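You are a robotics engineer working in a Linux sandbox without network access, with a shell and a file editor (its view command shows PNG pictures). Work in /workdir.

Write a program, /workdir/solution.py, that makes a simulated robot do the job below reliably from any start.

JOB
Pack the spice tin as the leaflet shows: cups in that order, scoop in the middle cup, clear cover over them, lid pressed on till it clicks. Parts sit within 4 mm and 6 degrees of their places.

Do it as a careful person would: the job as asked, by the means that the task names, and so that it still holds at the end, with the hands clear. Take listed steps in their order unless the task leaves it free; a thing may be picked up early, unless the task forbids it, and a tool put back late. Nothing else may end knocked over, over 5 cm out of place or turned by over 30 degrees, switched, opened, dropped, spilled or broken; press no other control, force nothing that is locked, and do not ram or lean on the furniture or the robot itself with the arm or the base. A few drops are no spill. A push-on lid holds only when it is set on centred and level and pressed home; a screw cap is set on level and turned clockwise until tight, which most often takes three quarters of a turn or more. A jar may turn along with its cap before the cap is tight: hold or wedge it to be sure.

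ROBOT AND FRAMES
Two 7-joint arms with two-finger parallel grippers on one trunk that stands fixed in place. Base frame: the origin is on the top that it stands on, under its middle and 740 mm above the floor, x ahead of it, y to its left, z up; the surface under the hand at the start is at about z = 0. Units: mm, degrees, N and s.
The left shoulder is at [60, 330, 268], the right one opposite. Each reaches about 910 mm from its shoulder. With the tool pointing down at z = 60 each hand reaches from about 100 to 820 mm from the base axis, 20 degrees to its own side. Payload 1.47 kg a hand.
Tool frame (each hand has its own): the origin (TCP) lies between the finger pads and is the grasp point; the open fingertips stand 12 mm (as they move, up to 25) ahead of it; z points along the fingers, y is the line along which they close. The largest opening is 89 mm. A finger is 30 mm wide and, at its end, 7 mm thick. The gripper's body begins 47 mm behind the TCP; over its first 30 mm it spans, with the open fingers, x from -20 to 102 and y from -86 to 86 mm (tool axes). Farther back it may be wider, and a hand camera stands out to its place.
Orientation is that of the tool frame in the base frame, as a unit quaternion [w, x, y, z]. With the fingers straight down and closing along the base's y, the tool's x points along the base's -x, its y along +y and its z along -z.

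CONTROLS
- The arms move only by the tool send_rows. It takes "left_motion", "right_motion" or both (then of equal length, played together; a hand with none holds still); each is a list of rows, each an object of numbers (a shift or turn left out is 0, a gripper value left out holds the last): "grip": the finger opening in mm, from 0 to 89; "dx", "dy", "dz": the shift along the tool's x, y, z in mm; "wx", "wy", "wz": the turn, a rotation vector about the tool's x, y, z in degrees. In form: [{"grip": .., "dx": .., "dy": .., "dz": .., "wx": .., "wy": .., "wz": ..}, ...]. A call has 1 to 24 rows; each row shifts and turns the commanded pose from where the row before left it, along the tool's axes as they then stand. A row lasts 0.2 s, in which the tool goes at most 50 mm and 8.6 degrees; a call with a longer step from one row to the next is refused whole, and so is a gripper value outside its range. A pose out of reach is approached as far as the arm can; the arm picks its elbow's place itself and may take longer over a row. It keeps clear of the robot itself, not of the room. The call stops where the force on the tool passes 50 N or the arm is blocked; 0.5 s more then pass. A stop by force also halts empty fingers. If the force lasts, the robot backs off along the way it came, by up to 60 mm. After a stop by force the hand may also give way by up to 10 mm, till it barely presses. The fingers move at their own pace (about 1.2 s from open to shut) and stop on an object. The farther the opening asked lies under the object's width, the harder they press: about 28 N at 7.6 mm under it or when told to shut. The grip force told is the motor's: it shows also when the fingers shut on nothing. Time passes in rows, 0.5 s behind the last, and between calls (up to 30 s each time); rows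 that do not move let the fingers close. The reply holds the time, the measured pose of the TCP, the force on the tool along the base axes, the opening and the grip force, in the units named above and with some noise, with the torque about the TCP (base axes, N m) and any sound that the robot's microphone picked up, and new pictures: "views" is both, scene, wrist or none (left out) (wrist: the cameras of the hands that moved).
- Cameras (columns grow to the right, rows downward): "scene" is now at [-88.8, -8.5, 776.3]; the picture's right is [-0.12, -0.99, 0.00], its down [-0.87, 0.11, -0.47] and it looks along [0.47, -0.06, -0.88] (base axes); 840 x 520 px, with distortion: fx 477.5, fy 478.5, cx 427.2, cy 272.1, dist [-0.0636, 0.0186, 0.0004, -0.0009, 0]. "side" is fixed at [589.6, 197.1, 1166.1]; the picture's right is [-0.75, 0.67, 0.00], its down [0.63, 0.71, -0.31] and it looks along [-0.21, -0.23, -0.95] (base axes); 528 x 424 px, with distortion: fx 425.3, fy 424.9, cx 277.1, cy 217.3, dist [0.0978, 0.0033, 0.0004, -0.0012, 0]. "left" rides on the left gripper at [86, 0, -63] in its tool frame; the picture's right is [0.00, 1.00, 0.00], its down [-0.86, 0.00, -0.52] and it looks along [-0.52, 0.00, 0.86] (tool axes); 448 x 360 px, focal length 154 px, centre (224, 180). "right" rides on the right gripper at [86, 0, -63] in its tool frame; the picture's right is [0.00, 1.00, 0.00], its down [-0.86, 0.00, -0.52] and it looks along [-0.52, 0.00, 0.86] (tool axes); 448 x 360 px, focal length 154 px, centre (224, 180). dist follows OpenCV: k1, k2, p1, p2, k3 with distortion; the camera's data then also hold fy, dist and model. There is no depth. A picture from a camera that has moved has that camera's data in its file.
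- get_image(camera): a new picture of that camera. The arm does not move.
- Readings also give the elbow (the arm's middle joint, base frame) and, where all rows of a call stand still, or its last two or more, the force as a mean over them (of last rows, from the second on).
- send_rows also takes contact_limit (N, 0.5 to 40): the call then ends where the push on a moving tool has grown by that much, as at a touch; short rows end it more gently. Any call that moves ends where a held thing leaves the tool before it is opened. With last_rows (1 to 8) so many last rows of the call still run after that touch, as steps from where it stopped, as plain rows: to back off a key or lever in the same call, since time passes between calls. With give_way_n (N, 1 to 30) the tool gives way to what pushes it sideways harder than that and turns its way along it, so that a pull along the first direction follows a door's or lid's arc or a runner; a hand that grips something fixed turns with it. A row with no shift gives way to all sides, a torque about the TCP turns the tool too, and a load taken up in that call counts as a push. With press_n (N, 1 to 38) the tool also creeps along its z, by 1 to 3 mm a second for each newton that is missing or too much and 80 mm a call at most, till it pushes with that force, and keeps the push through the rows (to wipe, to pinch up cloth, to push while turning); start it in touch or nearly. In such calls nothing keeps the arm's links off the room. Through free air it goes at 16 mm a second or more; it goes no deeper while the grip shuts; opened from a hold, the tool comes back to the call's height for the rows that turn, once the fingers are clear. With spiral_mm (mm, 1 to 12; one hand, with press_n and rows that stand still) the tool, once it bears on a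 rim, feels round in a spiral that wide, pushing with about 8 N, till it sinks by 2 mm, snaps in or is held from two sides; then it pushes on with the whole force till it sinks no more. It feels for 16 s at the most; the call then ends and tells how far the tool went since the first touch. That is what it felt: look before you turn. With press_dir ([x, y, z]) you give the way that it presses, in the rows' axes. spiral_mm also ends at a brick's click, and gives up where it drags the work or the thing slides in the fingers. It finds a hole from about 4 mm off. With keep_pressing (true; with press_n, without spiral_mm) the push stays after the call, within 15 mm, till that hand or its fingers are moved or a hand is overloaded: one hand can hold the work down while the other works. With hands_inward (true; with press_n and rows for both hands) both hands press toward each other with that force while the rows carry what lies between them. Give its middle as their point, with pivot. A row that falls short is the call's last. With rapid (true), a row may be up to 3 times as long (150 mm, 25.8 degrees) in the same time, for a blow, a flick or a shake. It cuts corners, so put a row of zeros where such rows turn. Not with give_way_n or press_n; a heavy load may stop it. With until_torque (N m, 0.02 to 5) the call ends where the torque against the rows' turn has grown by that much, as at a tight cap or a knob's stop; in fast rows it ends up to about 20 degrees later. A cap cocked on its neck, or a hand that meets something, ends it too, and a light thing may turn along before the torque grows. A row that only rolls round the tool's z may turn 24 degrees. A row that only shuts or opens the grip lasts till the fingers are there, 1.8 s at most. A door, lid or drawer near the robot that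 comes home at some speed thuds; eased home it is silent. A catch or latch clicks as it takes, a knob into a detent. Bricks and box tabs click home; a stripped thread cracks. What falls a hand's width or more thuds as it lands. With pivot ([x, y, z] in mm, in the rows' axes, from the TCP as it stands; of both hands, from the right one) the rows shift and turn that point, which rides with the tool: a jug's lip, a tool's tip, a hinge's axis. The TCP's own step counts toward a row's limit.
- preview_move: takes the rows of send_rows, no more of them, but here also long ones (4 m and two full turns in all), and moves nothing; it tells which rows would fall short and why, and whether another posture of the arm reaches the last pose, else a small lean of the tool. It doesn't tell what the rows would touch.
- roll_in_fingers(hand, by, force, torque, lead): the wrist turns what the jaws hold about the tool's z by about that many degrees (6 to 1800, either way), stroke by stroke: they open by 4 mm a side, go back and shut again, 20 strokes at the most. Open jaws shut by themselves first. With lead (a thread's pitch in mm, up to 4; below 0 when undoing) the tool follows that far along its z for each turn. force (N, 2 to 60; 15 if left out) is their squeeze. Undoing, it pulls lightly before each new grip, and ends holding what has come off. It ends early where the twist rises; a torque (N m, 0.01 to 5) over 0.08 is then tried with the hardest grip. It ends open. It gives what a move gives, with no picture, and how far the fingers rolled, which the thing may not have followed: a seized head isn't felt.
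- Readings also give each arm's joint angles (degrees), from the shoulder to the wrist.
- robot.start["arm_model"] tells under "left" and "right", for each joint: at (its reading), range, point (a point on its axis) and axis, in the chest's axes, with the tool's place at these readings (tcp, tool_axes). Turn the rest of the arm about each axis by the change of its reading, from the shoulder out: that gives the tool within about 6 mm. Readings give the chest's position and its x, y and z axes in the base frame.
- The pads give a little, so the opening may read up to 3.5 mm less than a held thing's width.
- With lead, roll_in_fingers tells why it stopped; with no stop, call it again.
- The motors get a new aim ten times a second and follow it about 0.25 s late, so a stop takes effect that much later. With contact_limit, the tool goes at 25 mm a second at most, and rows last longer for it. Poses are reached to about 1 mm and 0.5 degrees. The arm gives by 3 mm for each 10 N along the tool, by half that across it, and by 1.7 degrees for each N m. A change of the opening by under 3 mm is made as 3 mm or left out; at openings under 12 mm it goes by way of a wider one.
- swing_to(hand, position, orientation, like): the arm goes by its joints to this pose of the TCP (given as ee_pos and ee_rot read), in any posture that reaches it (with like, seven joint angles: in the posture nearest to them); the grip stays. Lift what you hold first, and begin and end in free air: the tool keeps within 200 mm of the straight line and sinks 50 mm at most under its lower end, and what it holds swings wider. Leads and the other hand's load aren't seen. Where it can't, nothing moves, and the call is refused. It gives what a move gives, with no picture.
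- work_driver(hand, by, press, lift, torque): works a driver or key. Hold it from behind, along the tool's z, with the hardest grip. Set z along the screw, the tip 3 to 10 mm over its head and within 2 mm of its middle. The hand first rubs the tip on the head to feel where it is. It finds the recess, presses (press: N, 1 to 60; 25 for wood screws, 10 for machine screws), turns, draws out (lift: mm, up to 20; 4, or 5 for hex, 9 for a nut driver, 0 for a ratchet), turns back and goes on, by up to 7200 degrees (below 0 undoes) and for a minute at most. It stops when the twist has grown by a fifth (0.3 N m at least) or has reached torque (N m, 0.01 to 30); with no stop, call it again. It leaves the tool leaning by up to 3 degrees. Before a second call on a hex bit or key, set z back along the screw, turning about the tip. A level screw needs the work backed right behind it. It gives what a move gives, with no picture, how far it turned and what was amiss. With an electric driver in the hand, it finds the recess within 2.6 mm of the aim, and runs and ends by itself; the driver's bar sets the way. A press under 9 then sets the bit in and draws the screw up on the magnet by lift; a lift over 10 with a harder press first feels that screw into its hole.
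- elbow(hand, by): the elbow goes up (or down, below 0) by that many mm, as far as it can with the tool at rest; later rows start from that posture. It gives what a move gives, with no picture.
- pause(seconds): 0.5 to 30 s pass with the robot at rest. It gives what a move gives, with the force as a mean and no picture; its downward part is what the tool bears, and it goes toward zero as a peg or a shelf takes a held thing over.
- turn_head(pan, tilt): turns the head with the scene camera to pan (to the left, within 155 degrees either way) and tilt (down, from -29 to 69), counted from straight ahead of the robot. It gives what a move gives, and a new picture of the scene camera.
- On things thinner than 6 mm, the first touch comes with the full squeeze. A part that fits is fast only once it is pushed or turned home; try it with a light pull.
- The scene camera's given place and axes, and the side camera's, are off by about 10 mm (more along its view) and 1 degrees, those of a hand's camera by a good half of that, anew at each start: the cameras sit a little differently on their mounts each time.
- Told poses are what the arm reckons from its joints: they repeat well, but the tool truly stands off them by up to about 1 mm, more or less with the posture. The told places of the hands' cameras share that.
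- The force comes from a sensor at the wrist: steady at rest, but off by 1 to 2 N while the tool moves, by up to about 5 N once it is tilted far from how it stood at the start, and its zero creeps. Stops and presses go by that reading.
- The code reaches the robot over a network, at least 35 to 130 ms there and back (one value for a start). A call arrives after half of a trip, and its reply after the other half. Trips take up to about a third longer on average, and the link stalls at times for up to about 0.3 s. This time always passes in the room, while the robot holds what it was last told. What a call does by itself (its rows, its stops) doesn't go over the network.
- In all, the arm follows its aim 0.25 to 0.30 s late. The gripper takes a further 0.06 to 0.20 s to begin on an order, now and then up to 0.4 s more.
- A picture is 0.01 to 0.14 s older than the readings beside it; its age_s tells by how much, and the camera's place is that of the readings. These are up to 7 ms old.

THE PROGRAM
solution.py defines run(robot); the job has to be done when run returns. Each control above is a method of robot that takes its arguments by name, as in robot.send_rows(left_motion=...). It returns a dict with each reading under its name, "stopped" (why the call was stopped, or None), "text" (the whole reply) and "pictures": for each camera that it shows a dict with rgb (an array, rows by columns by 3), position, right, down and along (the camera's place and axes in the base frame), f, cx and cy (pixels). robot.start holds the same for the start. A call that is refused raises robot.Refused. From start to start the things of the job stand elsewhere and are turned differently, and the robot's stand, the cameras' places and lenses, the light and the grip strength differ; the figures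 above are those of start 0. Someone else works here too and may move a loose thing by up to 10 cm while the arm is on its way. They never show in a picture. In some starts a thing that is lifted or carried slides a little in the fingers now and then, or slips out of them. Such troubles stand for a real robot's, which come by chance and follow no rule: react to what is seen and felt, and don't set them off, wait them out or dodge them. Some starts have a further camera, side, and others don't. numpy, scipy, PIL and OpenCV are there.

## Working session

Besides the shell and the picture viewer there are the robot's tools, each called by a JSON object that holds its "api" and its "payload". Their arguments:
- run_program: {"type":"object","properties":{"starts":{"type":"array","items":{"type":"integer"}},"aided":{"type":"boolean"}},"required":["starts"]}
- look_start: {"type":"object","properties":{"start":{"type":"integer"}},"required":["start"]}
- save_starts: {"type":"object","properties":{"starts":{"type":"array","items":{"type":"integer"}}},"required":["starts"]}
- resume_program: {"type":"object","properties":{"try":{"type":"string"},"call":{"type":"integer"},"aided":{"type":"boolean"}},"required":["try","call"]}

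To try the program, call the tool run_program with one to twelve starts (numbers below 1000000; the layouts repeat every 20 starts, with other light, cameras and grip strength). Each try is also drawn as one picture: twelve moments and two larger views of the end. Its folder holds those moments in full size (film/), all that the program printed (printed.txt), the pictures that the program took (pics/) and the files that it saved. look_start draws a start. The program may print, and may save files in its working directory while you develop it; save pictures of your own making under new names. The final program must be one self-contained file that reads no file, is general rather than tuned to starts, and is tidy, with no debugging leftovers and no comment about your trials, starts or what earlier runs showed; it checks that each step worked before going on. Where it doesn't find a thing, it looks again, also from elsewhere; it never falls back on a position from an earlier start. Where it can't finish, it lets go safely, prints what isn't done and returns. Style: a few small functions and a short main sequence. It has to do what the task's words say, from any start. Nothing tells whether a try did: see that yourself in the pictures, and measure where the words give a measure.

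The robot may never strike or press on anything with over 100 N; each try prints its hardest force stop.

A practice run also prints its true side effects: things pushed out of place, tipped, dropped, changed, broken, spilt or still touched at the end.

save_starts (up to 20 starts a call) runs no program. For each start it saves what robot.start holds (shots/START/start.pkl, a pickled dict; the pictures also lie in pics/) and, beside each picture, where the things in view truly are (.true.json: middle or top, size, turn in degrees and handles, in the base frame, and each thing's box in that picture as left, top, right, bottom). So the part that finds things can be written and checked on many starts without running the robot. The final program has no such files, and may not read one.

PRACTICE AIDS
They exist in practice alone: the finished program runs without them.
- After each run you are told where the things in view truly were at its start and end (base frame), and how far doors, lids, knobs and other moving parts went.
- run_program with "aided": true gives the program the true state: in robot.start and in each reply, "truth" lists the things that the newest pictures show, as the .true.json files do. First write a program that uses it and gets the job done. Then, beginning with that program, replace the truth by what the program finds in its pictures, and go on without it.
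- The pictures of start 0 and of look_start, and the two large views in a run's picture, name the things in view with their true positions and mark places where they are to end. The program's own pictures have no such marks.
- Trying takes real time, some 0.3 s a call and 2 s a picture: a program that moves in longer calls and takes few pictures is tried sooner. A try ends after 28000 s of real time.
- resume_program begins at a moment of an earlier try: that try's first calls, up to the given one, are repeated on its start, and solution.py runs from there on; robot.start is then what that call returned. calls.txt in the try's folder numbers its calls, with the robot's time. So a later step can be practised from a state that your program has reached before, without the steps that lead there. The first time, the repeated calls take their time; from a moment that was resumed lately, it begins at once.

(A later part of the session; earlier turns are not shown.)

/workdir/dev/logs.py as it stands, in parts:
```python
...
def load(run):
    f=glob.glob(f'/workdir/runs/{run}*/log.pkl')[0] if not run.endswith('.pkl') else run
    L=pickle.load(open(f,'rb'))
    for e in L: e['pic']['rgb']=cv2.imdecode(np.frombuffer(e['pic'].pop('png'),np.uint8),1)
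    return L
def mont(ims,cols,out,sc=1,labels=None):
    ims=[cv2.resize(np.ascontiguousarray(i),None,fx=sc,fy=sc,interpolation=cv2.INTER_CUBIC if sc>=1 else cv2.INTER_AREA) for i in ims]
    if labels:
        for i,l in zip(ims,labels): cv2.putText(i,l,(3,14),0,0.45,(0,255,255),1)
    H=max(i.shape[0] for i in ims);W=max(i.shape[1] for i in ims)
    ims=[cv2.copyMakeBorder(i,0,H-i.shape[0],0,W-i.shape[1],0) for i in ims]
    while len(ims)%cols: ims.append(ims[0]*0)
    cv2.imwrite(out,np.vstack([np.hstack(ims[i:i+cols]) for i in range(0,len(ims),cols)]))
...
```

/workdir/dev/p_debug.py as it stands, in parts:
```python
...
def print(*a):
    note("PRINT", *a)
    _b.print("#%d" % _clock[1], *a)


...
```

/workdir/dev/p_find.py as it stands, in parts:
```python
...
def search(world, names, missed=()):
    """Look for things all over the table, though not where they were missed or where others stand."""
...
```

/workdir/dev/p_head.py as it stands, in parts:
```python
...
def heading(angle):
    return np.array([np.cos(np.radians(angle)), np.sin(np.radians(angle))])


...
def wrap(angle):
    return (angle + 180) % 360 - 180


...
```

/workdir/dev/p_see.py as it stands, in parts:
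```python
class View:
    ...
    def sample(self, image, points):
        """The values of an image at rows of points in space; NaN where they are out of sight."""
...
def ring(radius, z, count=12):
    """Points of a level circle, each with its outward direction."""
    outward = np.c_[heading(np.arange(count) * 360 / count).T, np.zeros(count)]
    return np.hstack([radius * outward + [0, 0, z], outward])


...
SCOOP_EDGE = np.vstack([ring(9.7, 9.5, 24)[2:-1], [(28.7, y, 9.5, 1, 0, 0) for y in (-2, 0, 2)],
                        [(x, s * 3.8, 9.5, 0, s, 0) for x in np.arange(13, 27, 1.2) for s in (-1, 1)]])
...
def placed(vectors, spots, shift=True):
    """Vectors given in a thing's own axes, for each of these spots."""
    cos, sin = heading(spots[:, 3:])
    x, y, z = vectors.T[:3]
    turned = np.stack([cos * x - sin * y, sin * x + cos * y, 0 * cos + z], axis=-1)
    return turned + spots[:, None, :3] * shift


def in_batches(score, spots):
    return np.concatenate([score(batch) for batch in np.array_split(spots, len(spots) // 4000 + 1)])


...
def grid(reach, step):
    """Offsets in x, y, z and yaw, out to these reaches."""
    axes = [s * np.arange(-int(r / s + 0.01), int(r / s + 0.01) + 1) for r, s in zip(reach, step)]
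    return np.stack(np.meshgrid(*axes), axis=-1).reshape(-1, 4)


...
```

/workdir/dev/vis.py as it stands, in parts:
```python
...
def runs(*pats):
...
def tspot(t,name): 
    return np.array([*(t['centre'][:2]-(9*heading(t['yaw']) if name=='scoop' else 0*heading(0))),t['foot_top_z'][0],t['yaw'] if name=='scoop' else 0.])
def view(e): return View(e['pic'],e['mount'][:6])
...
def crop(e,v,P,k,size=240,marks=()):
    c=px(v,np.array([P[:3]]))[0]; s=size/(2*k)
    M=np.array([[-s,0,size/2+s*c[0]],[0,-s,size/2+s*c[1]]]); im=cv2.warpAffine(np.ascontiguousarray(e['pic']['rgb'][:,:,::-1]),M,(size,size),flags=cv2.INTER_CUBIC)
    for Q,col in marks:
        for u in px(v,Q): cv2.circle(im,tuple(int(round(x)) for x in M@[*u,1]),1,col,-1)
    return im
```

```bash
cd /workdir && head -4 runs/019_start34/printed.txt; cat > dev/x_rel.py <<'E'
def run(robot):
    def show(tag, r):
        T = {t["name"]: t for t in r.get("truth", [])}
        print(tag, r.get("right_ee_pos")[2], r["right_ft_force"][2], r["right_width"], r["right_grip_force"], [T[k]["centre"] for k in ("turmeric cup", "brass spice scoop") if k in T])
    S = lambda rows, **k: robot.send_rows(right_motion=rows, **k)
    for up in (2.5, 4.5):
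      for w in (21.5, 23, 24, 25, 26, 27):
        S([{"dz": -up}])
        S([{"grip": w}])
        r = S([{"dz": -2}, {"dz": -2}, {}, {}, {}], views="wrist")
        show("up %.1f open %.1f" % (up, w), r)
        S([{"dz": 2}, {"dz": 2}, {}, {"grip": 21.5}])
        S([{"dz": up / 2}, {"dz": up / 2}])
        S([{"grip": 7.6}])
        if [t for t in r["truth"] if t["name"] == "turmeric cup"][0]["centre"][2] > 26: break
E
cp dev/x_rel.py solution.py
```

```text
open 20.0 [352.5, -219.3, 60.9] [0.6, 0.7, 1.1] 19.5 2.2 None None [([353.0, -220.0, 24.0], 26.0, 0), ([353.0, -220.0, 36.0], -92.0, 0)]
   up [352.2, -219.4, 65.0] [0.2, 0.7, 0.0] 19.5 2.1 None None [([353.0, -220.0, 24.0], 26.0, 0), ([352.0, -220.0, 40.0], -92.0, 0)]
open 20.6 [352.0, -219.3, 60.9] [0.1, 0.6, 1.2] 19.5 0.7 None None [([353.0, -220.0, 24.0], 26.0, 0), ([352.0, -220.0, 36.0], -93.0, 0)]
   up [351.6, -219.9, 63.9] [0.1, 0.7, 0.0] 19.5 1.6 None None [([353.0, -220.0, 24.0], 26.0, 0), ([352.0, -220.0, 39.0], -93.0, 0)]
```

{"api": "resume_program", "payload": {"try": "015_start34", "call": 247, "aided": true}}

```text
start 34: the program ran to its end; ended at 410 s after 72 calls; force stops 0; side effects: dabba scoop is still touched; picture: runs/020_start34/film.png
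truly, at the start (base frame, mm): round spice tin middle [353.0, -220.0, 24.0], turned -88.0 degrees; turmeric cup middle [411.0, -383.0, 20.0], turned 25.0 degrees; chilli powder cup middle [468.0, -17.0, 20.0], turned -97.0 degrees; mustard seed cup middle [299.0, -406.0, 20.0], turned -177.0 degrees; urad dal cup middle [183.0, -80.0, 20.0], turned 140.0 degrees; cumin seed cup middle [141.0, -174.0, 20.0], turned 1.0 degrees; fennel seed cup middle [343.0, -42.0, 20.0], turned -153.0 degrees; red lentil cup middle [345.0, 139.0, 20.0], turned -43.0 degrees; brass spice scoop middle [267.0, -565.0, 6.0], turned 180.0 degrees; clear inner cover middle [197.0, 149.0, 8.0], turned -177.0 degrees; spice tin lid middle [483.0, -641.0, 24.0], turned -60.0 degrees; leaflet middle [636.0, -121.0, 133.0], turned -85.0 degrees
truly, at the end (base frame, mm): round spice tin middle [353.0, -220.0, 24.0], turned -88.0 degrees; turmeric cup middle [352.0, -219.0, 24.0], turned 27.0 degrees; chilli powder cup middle [411.0, -220.0, 24.0], turned -67.0 degrees; mustard seed cup middle [382.0, -171.0, 24.0], turned -175.0 degrees; urad dal cup middle [325.0, -171.0, 24.0], turned 124.0 degrees; cumin seed cup middle [296.0, -220.0, 24.0], turned -1.0 degrees; fennel seed cup middle [325.0, -270.0, 24.0], turned -152.0 degrees; red lentil cup middle [383.0, -271.0, 24.0], turned -43.0 degrees; brass spice scoop middle [354.0, -222.0, 36.0], turned -81.0 degrees; clear inner cover middle [197.0, 149.0, 8.0], turned -177.0 degrees; spice tin lid middle [483.0, -641.0, 24.0], turned -60.0 degrees; leaflet middle [636.0, -121.0, 133.0], turned -85.0 degrees
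up 2.5 open 21.5 66.5 -0.1 21.1 0.1 [[353.0, -220.0, 24.0], [353.0, -219.0, 36.0]]
up 2.5 open 23.0 67.4 0.1 23.2 0.0 [[353.0, -220.0, 24.0], [353.0, -219.0, 36.0]]
up 2.5 open 24.0 67.1 -0.1 23.9 0.0 [[353.0, -220.0, 24.0], [354.0, -219.0, 36.0]]
up 2.5 open 25.0 66.5 0.2 25.1 0.1 [[352.0, -219.0, 24.0], [352.0, -218.0, 36.0]]
up 2.5 open 26.0 67.1 0.1 26.0 0.0 [[352.0, -219.0, 24.0], [353.0, -218.0, 36.0]]
up 2.5 open 27.0 67.6 -0.7 26.4 0.0 [[352.0, -219.0, 28.0], [354.0, -217.0, 39.0]]
up 4.5 open 21.5 69.8 -0.1 21.1 0.0 [[352.0, -220.0, 24.0], [354.0, -217.0, 36.0]]
up 4.5 open 23.0 69.8 -0.1 23.2 0.1 [[352.0, -220.0, 24.0], [354.0, -218.0, 36.0]]
up 4.5 open 24.0 70.0 -0.3 23.9 0.0 [[352.0, -220.0, 24.0], [354.0, -219.0, 36.0]]
up 4.5 open 25.0 70.2 -0.2 25.1 0.2 [[352.0, -220.0, 24.0], [354.0, -221.0, 36.0]]
up 4.5 open 26.0 70.0 -0.2 26.0 0.1 [[352.0, -220.0, 24.0], [353.0, -221.0, 36.0]]
up 4.5 open 27.0 69.7 -0.9 26.7 0.1 [[352.0, -220.0, 28.0], [354.0, -222.0, 39.0]]
```

```bash
cd /workdir && ls runs/020_start34/pics | head -30; python - <<'E'
import cv2,numpy as np,glob
ims=[]
for f in ['runs/018_start34/pics/284_right.png','runs/018_start34/pics/286_right.png','runs/018_start34/pics/289_right.png']+sorted(glob.glob('runs/020_start34/pics/*.png'))[0:6:2]:
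    i=cv2.imread(f)[::-1,::-1][100:210,170:280]; i=(255*(i/255.)**0.6).astype(np.uint8); ims.append(cv2.resize(i,None,fx=4,fy=4,interpolation=cv2.INTER_CUBIC))
cv2.imwrite('view/a.png',np.vstack([np.hstack(ims[:3]),np.hstack(ims[3:])]))
E
```

```text
286_right.json
286_right.png
292_right.json
292_right.png
299_right.json
299_right.png
305_right.json
305_right.png
312_right.json
312_right.png
318_right.json
318_right.png
325_right.json
325_right.png
331_right.json
331_right.png
337_right.json
337_right.png
344_right.json
344_right.png
350_right.json
350_right.png
357_right.json
357_right.png
```

View /workdir/view/a.png

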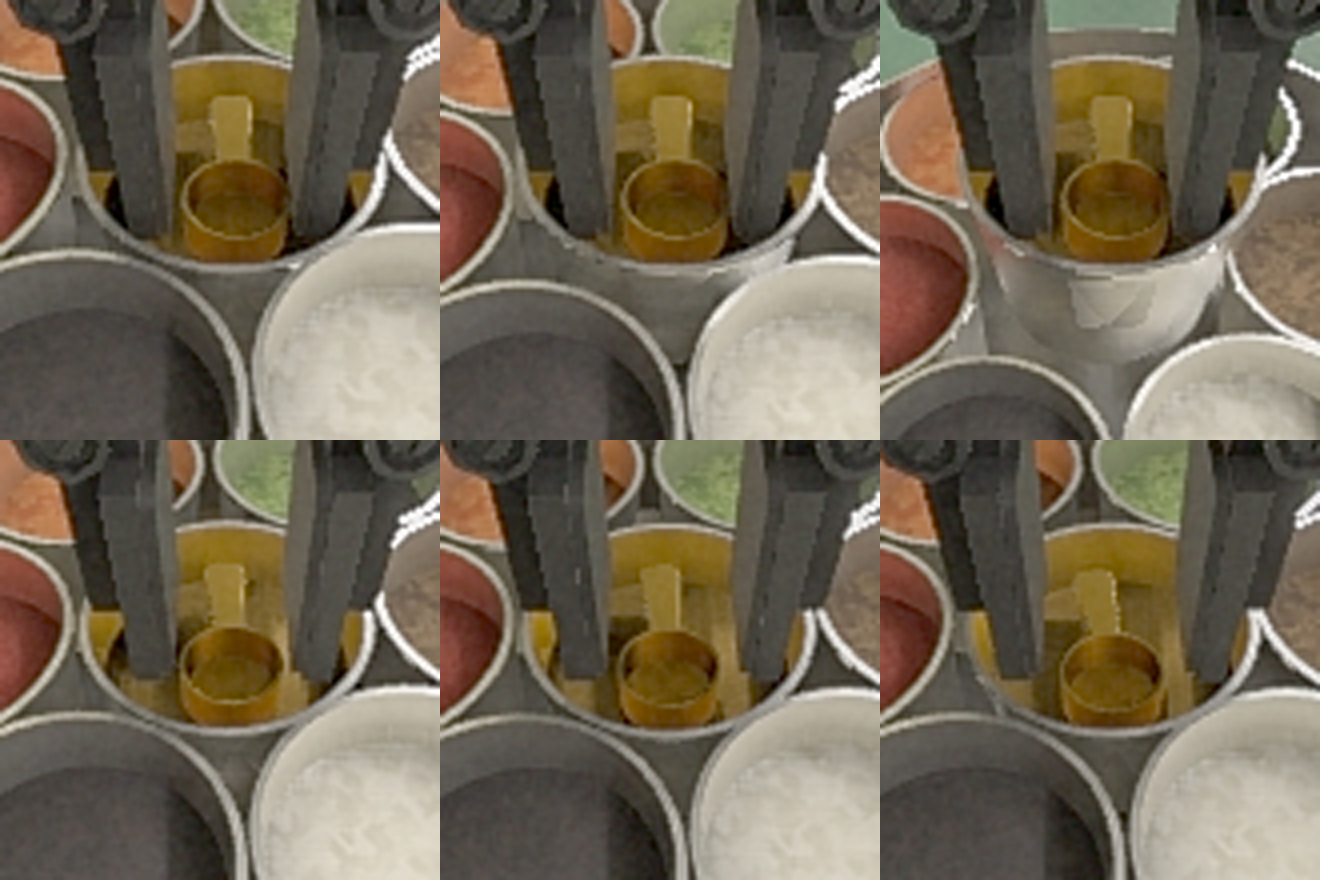

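```bash
cd /workdir && cd dev && cat > mkscoop.py <<'E'
from vis import *
import pickle
out=[]
for b,L in runs('012_*','013_*','015_*',*sys.argv[1:]):
    for e in L:
        if e['cam']=='scene' or 'scoop' not in e['tag'] or NAMES['scoop'] not in e['truth']: continue
        t=e['T']['scoop']
        if t['tilt']>6: continue
        s=tspot(t,'scoop'); v=view(e)
        if np.linalg.norm(v.position-s[:3])>260: continue
        held=e['state'][e['cam']+'_grip_force']>10
        kind='held' if held else 'table' if s[2]<2 else 'cup'
        out.append(dict(kind=kind,run=b,call=e['call'],tag=e['tag'],pic=e['pic'],mount=e['mount'],spot=s,state=e['state'],cam=e['cam']))
pickle.dump(out,open('/tmp/scoop.pkl','wb'))
from collections import Counter
print(Counter((o['kind']) for o in out)); print(Counter((o['kind'],o['run']) for o in out if o['kind']!='table'))
E
python mkscoop.py; cat > s10.py <<'E'
from vis import *
import pickle
D=pickle.load(open('/tmp/scoop.pkl','rb'))
kind=sys.argv[1]; ims=[];lab=[];seen={}
for d in D:
    if d['kind']!=kind: continue
    seen[d['run']]=seen.get(d['run'],0)+1
    if seen[d['run']] not in map(int,sys.argv[2].split(',')): continue
    v=view(d); s=d['spot']
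    im=crop(d,v,s[:3]+[*(6*heading(s[3])),8],32,200); ims.append((255*(im/255.)**0.65).astype(np.uint8)); lab.append('%s %d'%(d['run'][1:3]+'/'+d['run'][9:],d['call']))
mont(ims,7,'/workdir/view/a.png',1,lab)
E
python s10.py held 1,2
```

```text
Counter({'table': 137, 'held': 81, 'cup': 41})
Counter({('held', '015_start39'): 22, ('held', '015_start35'): 16, ('held', '015_start31'): 9, ('cup', '015_start36'): 9, ('cup', '015_start26'): 7, ('cup', '015_start31'): 7, ('held', '015_start32'): 6, ('held', '015_start26'): 5, ('held', '013_start26'): 4, ('cup', '015_start32'): 4, ('cup', '015_start39'): 4, ('held', '015_start36'): 3, ('held', '012_start23'): 2, ('held', '012_start25'): 2, ('held', '012_start27'): 2, ('held', '012_start28'): 2, ('held', '012_start29'): 2, ('held', '015_start34'): 2, ('cup', '015_start38'): 2, ('cup', '012_start23'): 1, ('cup', '012_start25'): 1, ('held', '012_start26'): 1, ('cup', '012_start27'): 1, ('cup', '012_start28'): 1, ('cup', '012_start29'): 1, ('held', '013_start23'): 1, ('cup', '013_start23'): 1, ('cup', '015_start35'): 1, ('held', '015_start37'): 1, ('cup', '015_start37'): 1, ('held', '015_start38'): 1})
```

View /workdir/view/a.png

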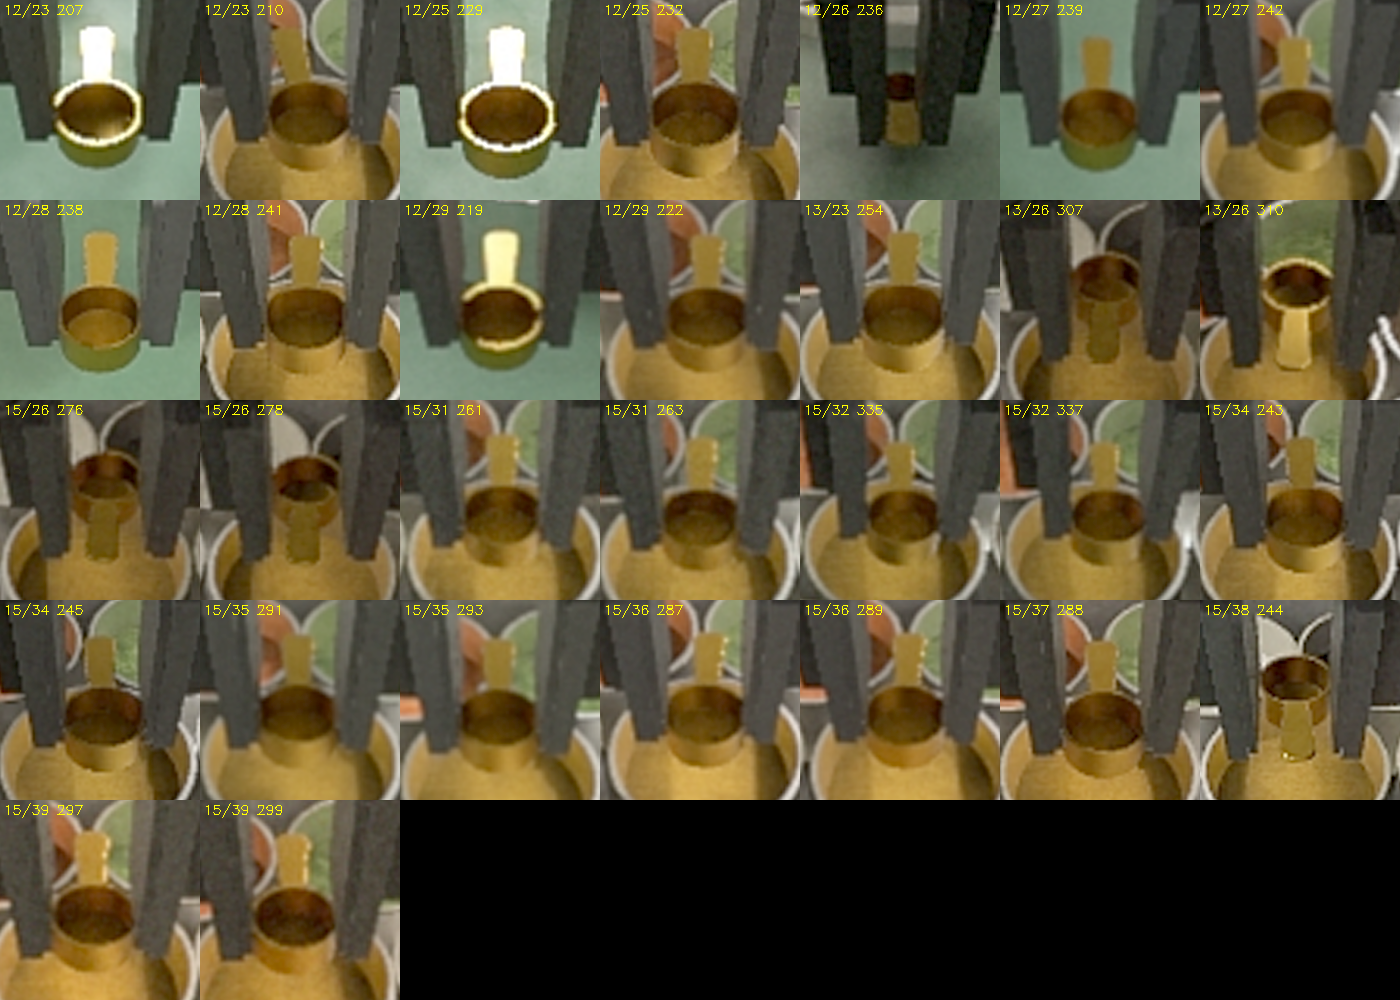

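```bash
cd /workdir/dev && cat > s11.py <<'E'
from vis import *
import pickle,itertools
D=pickle.load(open('/tmp/scoop.pkl','rb'))
D=[d for d in D if not (d['run']=='012_start26' and d['kind']=='held')]
# thin out repeats
seen={};E=[]
for d in D:
    k=(d['run'],d['kind']); seen[k]=seen.get(k,0)+1
    if seen[k]<=5: E.append(d)
D=E
V=[view(d) for d in D]
def stands_out(inner,on,outer):
    core=np.nanmean(inner,axis=-2,keepdims=True)
    return (np.linalg.norm(outer-core,axis=-1)-np.linalg.norm(inner-core,axis=-1))/2
def handle(hw=3.8,z=9.5,end=28.7,x0=13,taper=0):
    return np.array([(end,y,z,1,0,0) for y in (-2,0,2)]+[(x,s*(hw+taper*(x-20)),z,0,s,0) for x in np.arange(x0,27,1.2) for s in (-1,1)])
def escore(v,parts,spots,sat):
    tot=0
    for edge,con,gap,w in parts:
        def score(some):
            p,o=placed(edge,some),placed(edge[:,3:],some,False)
            c=np.nan_to_num(con(*(v.sample(v.tones,p+k*gap*o) for k in (-1,0,1))))
            return (c/(np.abs(c)+sat)).mean(axis=1)
        tot=tot+w*in_batches(score,spots)
    return tot
def loc(v,parts,s,reach,turn,sat):
    spots=s+grid((reach,reach,0,turn),(1.5,1.5,1,10))
    s=spots[escore(v,parts,spots,sat).argmax()]
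    for size in (1,.35,.12):
        spots=s+grid(size*np.array([2,2,0,12]),size*np.array([.5,.5,1,3])); sc=escore(v,parts,spots,sat); s=spots[sc.argmax()]
    return s,sc.max()
def test(label,parts,off=6,sat=.15,verbose=False):
    rng=np.random.default_rng(0); R={}
    for d,v in zip(D,V):
        v.tones=np.log(d['pic']['rgb'].astype(np.float32)+off)
        s,sc=loc(v,parts,d['spot']+rng.uniform(-1,1,4)*[2,2,0,6],8,20,sat)
        e=s-d['spot']; a=heading(d['spot'][3]); 
        c=s[:2]+9*heading(s[3])-d['spot'][:2]-9*a
        R.setdefault(d['kind'],[]).append([c@a,c@[-a[1],a[0]],wrap(e[3]),sc])
        if verbose and (abs(e[3])>3 or np.linalg.norm(c)>2.5): print('   ',d['kind'],d['run'],d['call'],d['tag'],R[d['kind']][-1]*np.ones(4))
    print('%-28s'%label,' | '.join('%s rms %.1f %.1f %.1f max %.1f %.1f sc %.2f/%.2f'%(k,*np.sqrt((np.array(r)[:,:3]**2).mean(0)),np.linalg.norm(np.array(r)[:,:2],axis=1).max(),np.abs(np.array(r)[:,2]).max(),np.min(np.array(r)[:,3]),np.median(np.array(r)[:,3])) for k,r in R.items()),flush=True)
if __name__=='__main__':
    from collections import Counter; print(Counter(d['kind'] for d in D))
    test('old',[(SCOOP_EDGE,unlike_sides,1,1)])
    test('old off30',[(SCOOP_EDGE,unlike_sides,1,1)],30)
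    for off in (6,25):
      for r in (8.6,9.2):
        test('new r%.1f off%d'%(r,off),[(ring(r,9.5,24),darker_inside,1,.5),(handle(),stands_out,1,.5)],off)
E
time python s11.py
```

```text
Counter({'table': 65, 'held': 47, 'cup': 33})
old                          table rms 1.7 1.3 2.2 max 7.2 5.5 sc 0.64/0.75 | held rms 1.0 1.3 3.8 max 4.4 21.4 sc 0.69/0.74 | cup rms 2.4 2.1 4.5 max 10.9 19.7 sc 0.66/0.72
old off30                    table rms 1.3 1.3 2.4 max 7.3 5.1 sc 0.56/0.68 | held rms 0.9 1.2 3.9 max 4.3 21.4 sc 0.57/0.64 | cup rms 2.7 2.2 3.1 max 11.8 7.0 sc 0.56/0.63
new r8.6 off6                table rms 0.9 1.2 1.7 max 6.4 6.8 sc 0.47/0.70 | held rms 0.9 1.7 7.6 max 5.1 25.2 sc 0.60/0.71 | cup rms 1.0 1.3 3.1 max 2.7 7.6 sc 0.45/0.59
new r9.2 off6                table rms 2.2 1.5 3.7 max 6.4 19.6 sc 0.34/0.53 | held rms 0.8 1.9 8.8 max 5.2 24.3 sc 0.48/0.70 | cup rms 3.4 3.4 7.4 max 10.0 16.8 sc 0.31/0.43
new r8.6 off25               table rms 1.1 1.3 1.4 max 6.4 3.9 sc 0.38/0.64 | held rms 0.8 1.6 6.8 max 4.9 25.5 sc 0.51/0.63 | cup rms 1.1 1.7 3.0 max 6.9 7.2 sc 0.37/0.51
new r9.2 off25               table rms 2.4 1.3 3.2 max 6.6 12.7 sc 0.32/0.48 | held rms 0.8 1.7 7.8 max 4.9 24.3 sc 0.37/0.64 | cup rms 3.8 3.6 7.2 max 9.9 14.8 sc 0.28/0.36
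real	0m18.181s
user	0m17.764s
sys	0m0.421s
```

```bash
cd /workdir/dev && cat > s12.py <<'E'
from s11 import *
for r in (7.8,8.1,8.4,8.7):
  for z in (9.5,10.5):
    test('r%.1f z%.1f'%(r,z),[(ring(r,z,24),darker_inside,1,.5),(handle(z=z),stands_out,1,.5)],15)
for hw,tp in ((3.2,0),(3.5,0),(3.8,0),(4.1,0),(3.5,.06),(3.8,.06),(3.8,.1)):
    test('hw%.1f tp%.2f'%(hw,tp),[(ring(8.4,10,24),darker_inside,1,.5),(handle(hw=hw,z=10,taper=tp),stands_out,1,.5)],15)
test('v',[(ring(8.4,10,24),darker_inside,1,.5),(handle(hw=3.8,z=10,taper=.06),stands_out,1,.5)],15,verbose=True)
E
python s12.py
```

```text
r7.8 z9.5                    table rms 0.8 1.2 1.6 max 6.3 6.6 sc 0.48/0.70 | held rms 1.1 1.7 8.1 max 4.4 24.8 sc 0.48/0.58 | cup rms 1.0 1.3 3.1 max 2.8 6.3 sc 0.48/0.58
r7.8 z10.5                   table rms 0.9 1.4 2.9 max 6.9 19.4 sc 0.42/0.70 | held rms 1.4 1.5 7.1 max 4.4 25.0 sc 0.47/0.60 | cup rms 1.2 1.4 2.8 max 2.9 5.9 sc 0.47/0.57
r8.1 z9.5                    table rms 0.8 1.2 1.3 max 6.5 4.0 sc 0.48/0.70 | held rms 0.9 1.5 7.4 max 4.1 28.7 sc 0.50/0.63 | cup rms 1.0 1.3 2.9 max 2.8 6.9 sc 0.46/0.59
r8.1 z10.5                   table rms 1.1 1.3 1.3 max 7.1 3.6 sc 0.45/0.69 | held rms 1.4 1.5 6.9 max 4.4 25.0 sc 0.55/0.64 | cup rms 1.2 1.4 3.0 max 2.9 7.0 sc 0.46/0.58
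r8.4 z9.5                    table rms 0.9 1.2 1.5 max 6.5 5.7 sc 0.46/0.69 | held rms 0.8 1.4 6.5 max 4.2 28.7 sc 0.53/0.66 | cup rms 1.0 1.3 3.0 max 2.7 6.9 sc 0.44/0.57
r8.4 z10.5                   table rms 1.0 1.3 1.4 max 7.0 3.6 sc 0.45/0.68 | held rms 1.4 1.6 7.6 max 4.5 25.0 sc 0.57/0.65 | cup rms 1.1 1.7 5.4 max 6.3 26.6 sc 0.36/0.56
r8.7 z9.5                    table rms 1.1 1.3 1.4 max 6.4 4.7 sc 0.40/0.66 | held rms 0.8 1.9 8.7 max 5.1 25.5 sc 0.54/0.67 | cup rms 1.2 1.9 3.0 max 6.9 7.2 sc 0.40/0.53
r8.7 z10.5                   table rms 1.3 1.4 3.4 max 6.9 23.7 sc 0.36/0.65 | held rms 1.3 1.7 8.5 max 4.5 25.3 sc 0.54/0.67 | cup rms 1.8 2.3 5.3 max 7.6 26.2 sc 0.32/0.50
hw3.2 tp0.00                 table rms 0.9 1.2 1.6 max 6.8 4.3 sc 0.42/0.66 | held rms 1.0 1.4 5.2 max 4.9 23.8 sc 0.52/0.67 | cup rms 1.0 1.2 4.0 max 2.7 6.6 sc 0.45/0.53
hw3.5 tp0.00                 table rms 0.9 1.2 1.6 max 6.8 5.4 sc 0.44/0.67 | held rms 1.0 1.5 6.8 max 4.9 25.7 sc 0.55/0.67 | cup rms 1.0 1.2 3.4 max 2.5 7.2 sc 0.45/0.54
hw3.8 tp0.00                 table rms 0.9 1.2 1.5 max 6.8 5.7 sc 0.45/0.69 | held rms 1.0 1.8 8.7 max 5.0 22.7 sc 0.54/0.66 | cup rms 1.0 1.3 2.9 max 2.7 7.4 sc 0.44/0.57
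hw4.1 tp0.00                 table rms 0.8 1.2 1.4 max 6.8 3.6 sc 0.47/0.68 | held rms 1.0 1.9 10.2 max 6.0 25.6 sc 0.55/0.64 | cup rms 1.0 1.6 4.6 max 5.3 23.1 sc 0.41/0.56
hw3.5 tp0.06                 table rms 0.9 1.2 1.6 max 6.8 4.8 sc 0.43/0.68 | held rms 1.0 1.5 6.5 max 4.4 24.3 sc 0.55/0.68 | cup rms 1.0 1.2 3.4 max 2.6 6.9 sc 0.45/0.55
hw3.8 tp0.06                 table rms 0.9 1.3 2.9 max 6.8 19.2 sc 0.44/0.69 | held rms 1.0 1.5 6.6 max 4.4 23.6 sc 0.57/0.67 | cup rms 1.0 1.3 3.0 max 2.8 6.7 sc 0.44/0.57
hw3.8 tp0.10                 table rms 0.9 1.3 2.9 max 6.8 19.2 sc 0.44/0.69 | held rms 1.0 1.5 7.1 max 4.3 22.6 sc 0.56/0.67 | cup rms 1.0 1.3 2.9 max 2.5 6.8 sc 0.43/0.56
    held 012_start23 207 lifted scoop [  0.66  -2.98 -21.56   0.72]
    cup 012_start23 219 check scoop [-1.68 -1.35  3.66  0.49]
    table 012_start27 233 sight scoop [-0.45  0.91  3.6   0.51]
    held 012_start27 242 held scoop [-1.39  1.2   3.15  0.71]
    cup 012_start27 251 check scoop [-1.16  0.64  6.67  0.47]
    cup 012_start28 250 check scoop [-1.34 -1.85  3.18  0.61]
    cup 012_start29 231 check scoop [-0.43 -1.16  6.03  0.5 ]
    table 015_start31 253 aim scoop [-0.44 -0.93  3.37  0.53]
    held 015_start31 263 align scoop [-1.99  3.66 22.09  0.57]
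    held 015_start31 267 align scoop [ -0.61  -4.16 -23.65   0.6 ]
    table 015_start31 285 find scoop [-0.37 -0.61  3.57  0.47]
    held 015_start31 299 align scoop [ -0.91  -4.33 -22.65   0.59]
    table 015_start35 272 aim scoop [ 0.5  -6.74 -0.63  0.69]
    table 015_start35 283 aim scoop [-3.65 -0.59 -2.14  0.44]
    table 015_start36 274 find scoop [-0.11  0.79 -3.61  0.57]
    cup 015_start36 299 find scoop [ 0.81 -1.75  5.69  0.48]
    cup 015_start36 314 find scoop [ 1.43 -1.28  5.92  0.5 ]
    cup 015_start36 320 find scoop [ 0.86 -2.09  5.38  0.44]
    held 015_start37 288 align scoop [-2.78 -0.56  0.    0.68]
    cup 015_start37 296 find scoop [-1.97 -2.04  1.12  0.61]
    table 015_start38 232 find scoop [-1.14 -1.2   5.37  0.61]
    cup 015_start38 252 find scoop [-0.68 -0.86  4.25  0.6 ]
    table 015_start39 289 aim scoop [ -0.93  -4.21 -19.2    0.5 ]
    held 015_start39 303 align scoop [-2.13  1.84  0.54  0.66]
    cup 015_start39 503 find scoop [-1.11 -0.13  3.28  0.56]
v                            table rms 0.9 1.3 2.9 max 6.8 19.2 sc 0.44/0.69 | held rms 1.0 1.5 6.6 max 4.4 23.6 sc 0.57/0.67 | cup rms 1.0 1.3 3.0 max 2.8 6.7 sc 0.44/0.57
```

```bash
cd /workdir/dev && cat > s12.py <<'E'
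from s11 import *
def yel(w): return lambda i,on,o:(i-o)@np.float32(w)
def both(w,k=1): return lambda i,on,o:k*stands_out(i,on,o)+(i-o)@np.float32(w)
R=(ring(8.2,9.7,24),darker_inside,1,.5)
for off in (6,15):
  for w in ((1,0,-.6),(.6,.4,-.7),(.5,.25,-.25)):
    test('y %s'%(w,),[R,(handle(z=9.7,taper=.04),yel(w),1,.5)],off)
    test('b %s'%(w,),[R,(handle(z=9.7,taper=.04),both(np.array(w)/2,.5),1,.5)],off)
for z in (8,9,10,11):
    test('hz %s'%(z,),[R,(handle(z=z,taper=.04),yel((.6,.4,-.7)),1,.5)],10)
for sat in (.08,.3,.6):
    test('sat %s'%(sat,),[R,(handle(z=9.7,taper=.04),yel((.6,.4,-.7)),1,.5)],10,sat)
E
python s12.py
```

```text
y (1, 0, -0.6)               table rms 0.9 1.2 2.7 max 6.3 6.0 sc 0.61/0.74 | held rms 0.9 1.2 2.8 max 2.8 9.9 sc 0.58/0.73 | cup rms 0.8 2.2 5.7 max 3.7 8.9 sc 0.42/0.54
b (1, 0, -0.6)               table rms 0.8 1.2 1.7 max 6.7 4.8 sc 0.61/0.73 | held rms 0.8 1.2 1.9 max 3.4 11.8 sc 0.59/0.72 | cup rms 0.9 1.2 4.7 max 2.6 8.6 sc 0.44/0.54
y (0.6, 0.4, -0.7)           table rms 0.9 1.2 3.3 max 6.1 6.7 sc 0.54/0.71 | held rms 0.9 1.2 3.3 max 2.8 16.0 sc 0.58/0.72 | cup rms 0.8 2.1 5.9 max 3.7 8.9 sc 0.42/0.55
b (0.6, 0.4, -0.7)           table rms 1.0 1.2 1.8 max 6.7 5.4 sc 0.56/0.72 | held rms 0.8 1.2 2.0 max 3.4 11.8 sc 0.59/0.72 | cup rms 1.6 1.4 5.9 max 7.8 18.0 sc 0.43/0.54
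y (0.5, 0.25, -0.25)         table rms 0.9 1.2 1.6 max 6.6 4.3 sc 0.59/0.72 | held rms 0.9 1.7 5.6 max 4.7 17.1 sc 0.52/0.68 | cup rms 0.9 1.7 3.3 max 3.1 7.0 sc 0.42/0.50
b (0.5, 0.25, -0.25)         table rms 0.8 1.2 1.5 max 6.7 4.0 sc 0.57/0.73 | held rms 0.8 1.2 3.4 max 3.0 22.3 sc 0.59/0.69 | cup rms 1.0 1.3 2.6 max 2.7 6.0 sc 0.46/0.59
y (1, 0, -0.6)               table rms 1.0 1.2 2.4 max 6.7 5.2 sc 0.60/0.71 | held rms 1.0 1.5 5.0 max 4.4 15.1 sc 0.49/0.69 | cup rms 0.8 2.0 5.3 max 3.7 8.1 sc 0.37/0.50
b (1, 0, -0.6)               table rms 1.0 1.2 1.6 max 6.6 4.3 sc 0.54/0.71 | held rms 0.8 1.1 0.8 max 2.5 2.0 sc 0.55/0.68 | cup rms 0.9 1.2 3.9 max 2.6 8.1 sc 0.42/0.51
y (0.6, 0.4, -0.7)           table rms 1.1 1.3 2.9 max 7.1 6.4 sc 0.54/0.68 | held rms 0.9 1.5 4.8 max 4.4 16.7 sc 0.50/0.68 | cup rms 0.8 2.0 5.5 max 3.7 8.1 sc 0.36/0.51
b (0.6, 0.4, -0.7)           table rms 1.0 1.2 1.7 max 6.7 5.2 sc 0.53/0.70 | held rms 0.8 1.1 0.9 max 2.5 2.5 sc 0.57/0.68 | cup rms 0.9 1.3 4.3 max 2.6 8.1 sc 0.41/0.51
y (0.5, 0.25, -0.25)         table rms 1.0 1.2 1.5 max 6.6 4.3 sc 0.53/0.70 | held rms 0.9 1.9 6.5 max 4.7 17.2 sc 0.48/0.63 | cup rms 0.9 1.5 2.1 max 2.8 4.5 sc 0.41/0.50
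b (0.5, 0.25, -0.25)         table rms 1.0 1.2 1.4 max 6.7 3.9 sc 0.48/0.70 | held rms 0.8 1.2 3.3 max 3.0 22.3 sc 0.53/0.64 | cup rms 1.0 1.4 2.1 max 2.8 6.0 sc 0.43/0.55
hz 8                         table rms 0.9 1.2 2.5 max 6.8 4.9 sc 0.55/0.70 | held rms 0.9 1.3 4.0 max 3.9 15.1 sc 0.57/0.72 | cup rms 0.9 2.0 5.9 max 3.9 9.2 sc 0.38/0.51
hz 9                         table rms 0.9 1.2 2.8 max 7.1 5.4 sc 0.55/0.70 | held rms 0.9 1.3 3.9 max 3.9 16.3 sc 0.56/0.71 | cup rms 0.8 2.1 5.8 max 3.7 10.6 sc 0.38/0.53
hz 10                        table rms 1.1 1.2 3.3 max 6.3 7.4 sc 0.54/0.70 | held rms 0.9 1.2 3.5 max 2.8 16.7 sc 0.55/0.69 | cup rms 0.8 2.1 5.8 max 3.7 10.2 sc 0.39/0.53
hz 11                        table rms 1.0 1.3 3.6 max 6.6 9.7 sc 0.53/0.69 | held rms 1.0 1.5 5.0 max 4.3 14.7 sc 0.52/0.67 | cup rms 0.9 2.1 5.4 max 3.6 9.5 sc 0.40/0.53
sat 0.08                     table rms 0.9 1.2 3.2 max 6.2 6.7 sc 0.66/0.80 | held rms 0.9 1.2 3.4 max 2.6 15.6 sc 0.65/0.81 | cup rms 0.8 2.2 5.6 max 4.0 8.9 sc 0.49/0.64
sat 0.3                      table rms 1.1 1.2 3.2 max 6.2 6.7 sc 0.41/0.55 | held rms 0.9 1.3 4.0 max 3.9 16.7 sc 0.43/0.56 | cup rms 0.8 2.0 6.0 max 3.6 9.9 sc 0.29/0.39
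sat 0.6                      table rms 1.0 1.2 3.1 max 6.3 6.7 sc 0.29/0.40 | held rms 0.9 1.6 5.0 max 4.1 16.0 sc 0.31/0.40 | cup rms 0.8 2.0 6.3 max 3.5 9.6 sc 0.19/0.27
```

```bash
cd /workdir/dev && cat > cupstat.py <<'E'
import re,glob,sys,numpy as np
RING = {"lentil": -60, "fennel": -120, "cumin": 180, "urad": 120, "mustard": 60, "chilli": 0,"turmeric":0}
def arr(s): return np.array([float(x) for x in re.findall(r'-?\d+\.?\d*',s)])
np.set_printoptions(suppress=True,precision=1,linewidth=170)
R={}
for f in sorted(sum((glob.glob('/workdir/runs/%s/notes.txt'%p) for p in sys.argv[1:]),[])):
    L=open(f).read().split('\n'); yaw=None; tin=None; pend=None
    for l in L:
        if ' PLAN ' in l: b=re.findall(r'\[[^\]]*\]',l); yaw=arr(b[1])[3]; side=l.split()[4]
        if '  tin tin (' in l: tin=arr(l.split('array')[1])[:2]
        m=re.search(r' lower (\w+) (\S+) (\S+)',l)
        if m and m[1] in RING and float(m[2])>-4: pend=m[1]; foot=float(m[3])
        m=re.search(r' sight (\w+) True',l)
        if m and m[1]==pend and 'off place' in l:
            b=re.findall(r'\[[^\]]*\]',l); off=arr(b[2])[:2]; true=off-arr(b[1])[:2]+tin
            rot=lambda v,a: np.array([[np.cos(a),np.sin(a)],[-np.sin(a),np.cos(a)]])@v
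            a=np.radians(yaw); r=np.radians(RING[pend]); tilt=int(re.search(r'tilt (\d+)',l)[1])
            R.setdefault(pend,[]).append([*rot(off,a),*rot(true,a),*rot(true,r),np.linalg.norm(true),tilt])
            if np.linalg.norm(true)>2.3 or tilt>1: print(f.split('/')[3],pend,side,'foot',foot,'seen(tool)',rot(off,a),'true(tool)',rot(true,a),'true(rad,tan)',rot(true,r),tilt)
            pend=None
for k,r in R.items(): r=np.array(r); print(k,len(r),'mean',r.mean(0),'sd',r.std(0))
r=np.vstack(list(R.values())); print('all mean',r.mean(0),'sd',r.std(0))
E
python cupstat.py '015_*'; grep -h "BAD\|GOOD" ../runs/015_*/printed.txt
```

```text
015_start20 cumin right foot 15.3 seen(tool) [1.2 1.3] true(tool) [1.5 2. ] true(rad,tan) [-1.5 -2. ] 0
015_start20 chilli right foot 13.7 seen(tool) [-1.6 -1.4] true(tool) [-0.6 -2.9] true(rad,tan) [0.6 2.9] 2
015_start20 turmeric right foot 13.4 seen(tool) [-0.7 -3.5] true(tool) [ 0.2 -3.6] true(rad,tan) [3. 2.] 0
015_start31 urad left foot 15.0 seen(tool) [-0.6  1.2] true(tool) [-1.5  1.8] true(rad,tan) [ 1.5 -1.8] 0
015_start33 fennel left foot 14.6 seen(tool) [-1.5  0.5] true(tool) [-3.1  0.8] true(rad,tan) [ 3.1 -0.8] 3
015_start36 lentil left foot 3.8 seen(tool) [0.  0.7] true(tool) [1.3 1.9] true(rad,tan) [1.3 1.9] 0
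015_start38 urad left foot 13.8 seen(tool) [1.7 2.1] true(tool) [1.2 2.5] true(rad,tan) [-1.2 -2.5] 0
015_start38 mustard right foot 13.8 seen(tool) [-0.   0.8] true(tool) [0.7 1.2] true(rad,tan) [0.7 1.2] 2
lentil 12 mean [0.2 0.4 0.4 0.4 0.4 0.6 1.2 0. ] sd [0.7 0.8 0.9 0.7 0.9 0.6 0.6 0. ]
fennel 12 mean [ 0.3  0.2 -0.1  0.   0.1 -0.   1.1  0.2] sd [0.8 0.3 1.1 0.7 1.1 0.7 0.7 0.8]
cumin 11 mean [ 0.8  0.3  0.   0.3 -0.  -0.3  1.2  0. ] sd [0.7 0.5 1.1 0.8 1.1 0.8 0.7 0. ]
urad 11 mean [ 0.4  1.1 -0.   1.1  0.  -1.1  1.7  0. ] sd [0.8 0.5 1.2 0.8 1.2 0.8 0.7 0. ]
mustard 11 mean [0.1 0.3 0.7 0.4 0.3 0.2 1.  0.2] sd [0.4 0.7 0.5 0.6 0.7 0.7 0.3 0.6]
chilli 11 mean [-0.   0.  -0.1 -0.3  0.2  0.3  1.3  0.2] sd [0.8 0.7 0.9 1.1 0.9 1.1 0.8 0.6]
turmeric 11 mean [-0.3 -0.3 -0.3 -0.3  0.2  0.3  0.8  0. ] sd [0.4 1.1 0.5 1.1 1.  0.7 1.  0. ]
all mean [0.2 0.3 0.1 0.2 0.2 0.  1.2 0.1] sd [0.8 0.8 1.  1.  1.  0.9 0.8 0.5]
#427 BAD len 0.8, fen 0.3, cum 2.5, ura 1.4, mus 0.3, chi 3.0, tur 3.6, sco 301.1 z-30 -67deg, cov 461.1 z-44, lid 405.4 z-40 turn 0
#360 BAD len 0.3, fen 0.8, cum 1.5, ura 0.8, mus 0.3, chi 1.5, tur 2.2, sco 4.3 -5deg, cov 541.3 z-44, lid 338.7 z-40 turn 0
#388 BAD len 1.2, fen 1.5, cum 1.8, ura 0.3, mus 1.1, chi 1.1, tur 0.0, sco 309.2 z-30 -110deg, cov 442.4 z-44, lid 474.3 z-40 turn 0
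#384 BAD len 1.7, fen 0.8, cum 1.8, ura 1.4, mus 0.3, chi 1.1, tur 0.0, sco 2.0 -3deg, cov 423.2 z-44, lid 413.7 z-40 turn 0
#406 BAD len 0.8, fen 0.3, cum 0.5, ura 2.2, mus 1.3, chi 1.1, tur 0.0, sco 1.6 -5deg, cov 513.9 z-44, lid 376.3 z-40 turn 0
#402 BAD len 1.7, fen 3.1, cum 316.6 z-4, ura 273.3 z-4, mus 364.9 z-4, chi 294.3 z-4, tur 261.1 z-4, sco 317.8 z-30 +115deg, cov 442.1 z-44, lid 531.2 z-40 turn 0
#335 BAD len 2.6, fen 1.7, cum 0.5, ura 1.9, mus 1.5, chi 1.8, tur 1.0 z-2, sco 28.5 z-11 -30deg, cov 400.6 z-44, lid 440.6 z-40 turn 0
#504 GOOD len 1.9, fen 0.8, cum 0.5, ura 1.1, mus 1.2, chi 1.5, tur 1.0, sco 0.8 -1deg, cov 1.4, lid 0.0 turn 0
#352 BAD len 2.3, fen 0.8, cum 0.5, ura 2.1, mus 1.2, chi 1.8, tur 0.0, sco 1.0 -1deg, cov 485.3 z-44, lid 454.4 z-40 turn 0
#359 GOOD len 1.5, fen 1.3, cum 1.1, ura 2.3, mus 1.4, chi 1.1, tur 1.4, sco 0.8 -1deg, cov 1.0, lid 0.0 turn 0
#329 GOOD len 0.3, fen 0.8, cum 1.8, ura 1.9, mus 1.4, chi 0.5, tur 1.0, sco 3.0 +0deg, cov 0.0, lid 0.0 turn 0
#511 BAD len 0.8, fen 1.3, cum 0.5, ura 0.8, mus 0.8, chi 1.5, tur 3.6, sco 9.3 -7deg, cov 426.2 z-44, lid 420.7 z-40 turn 0
```

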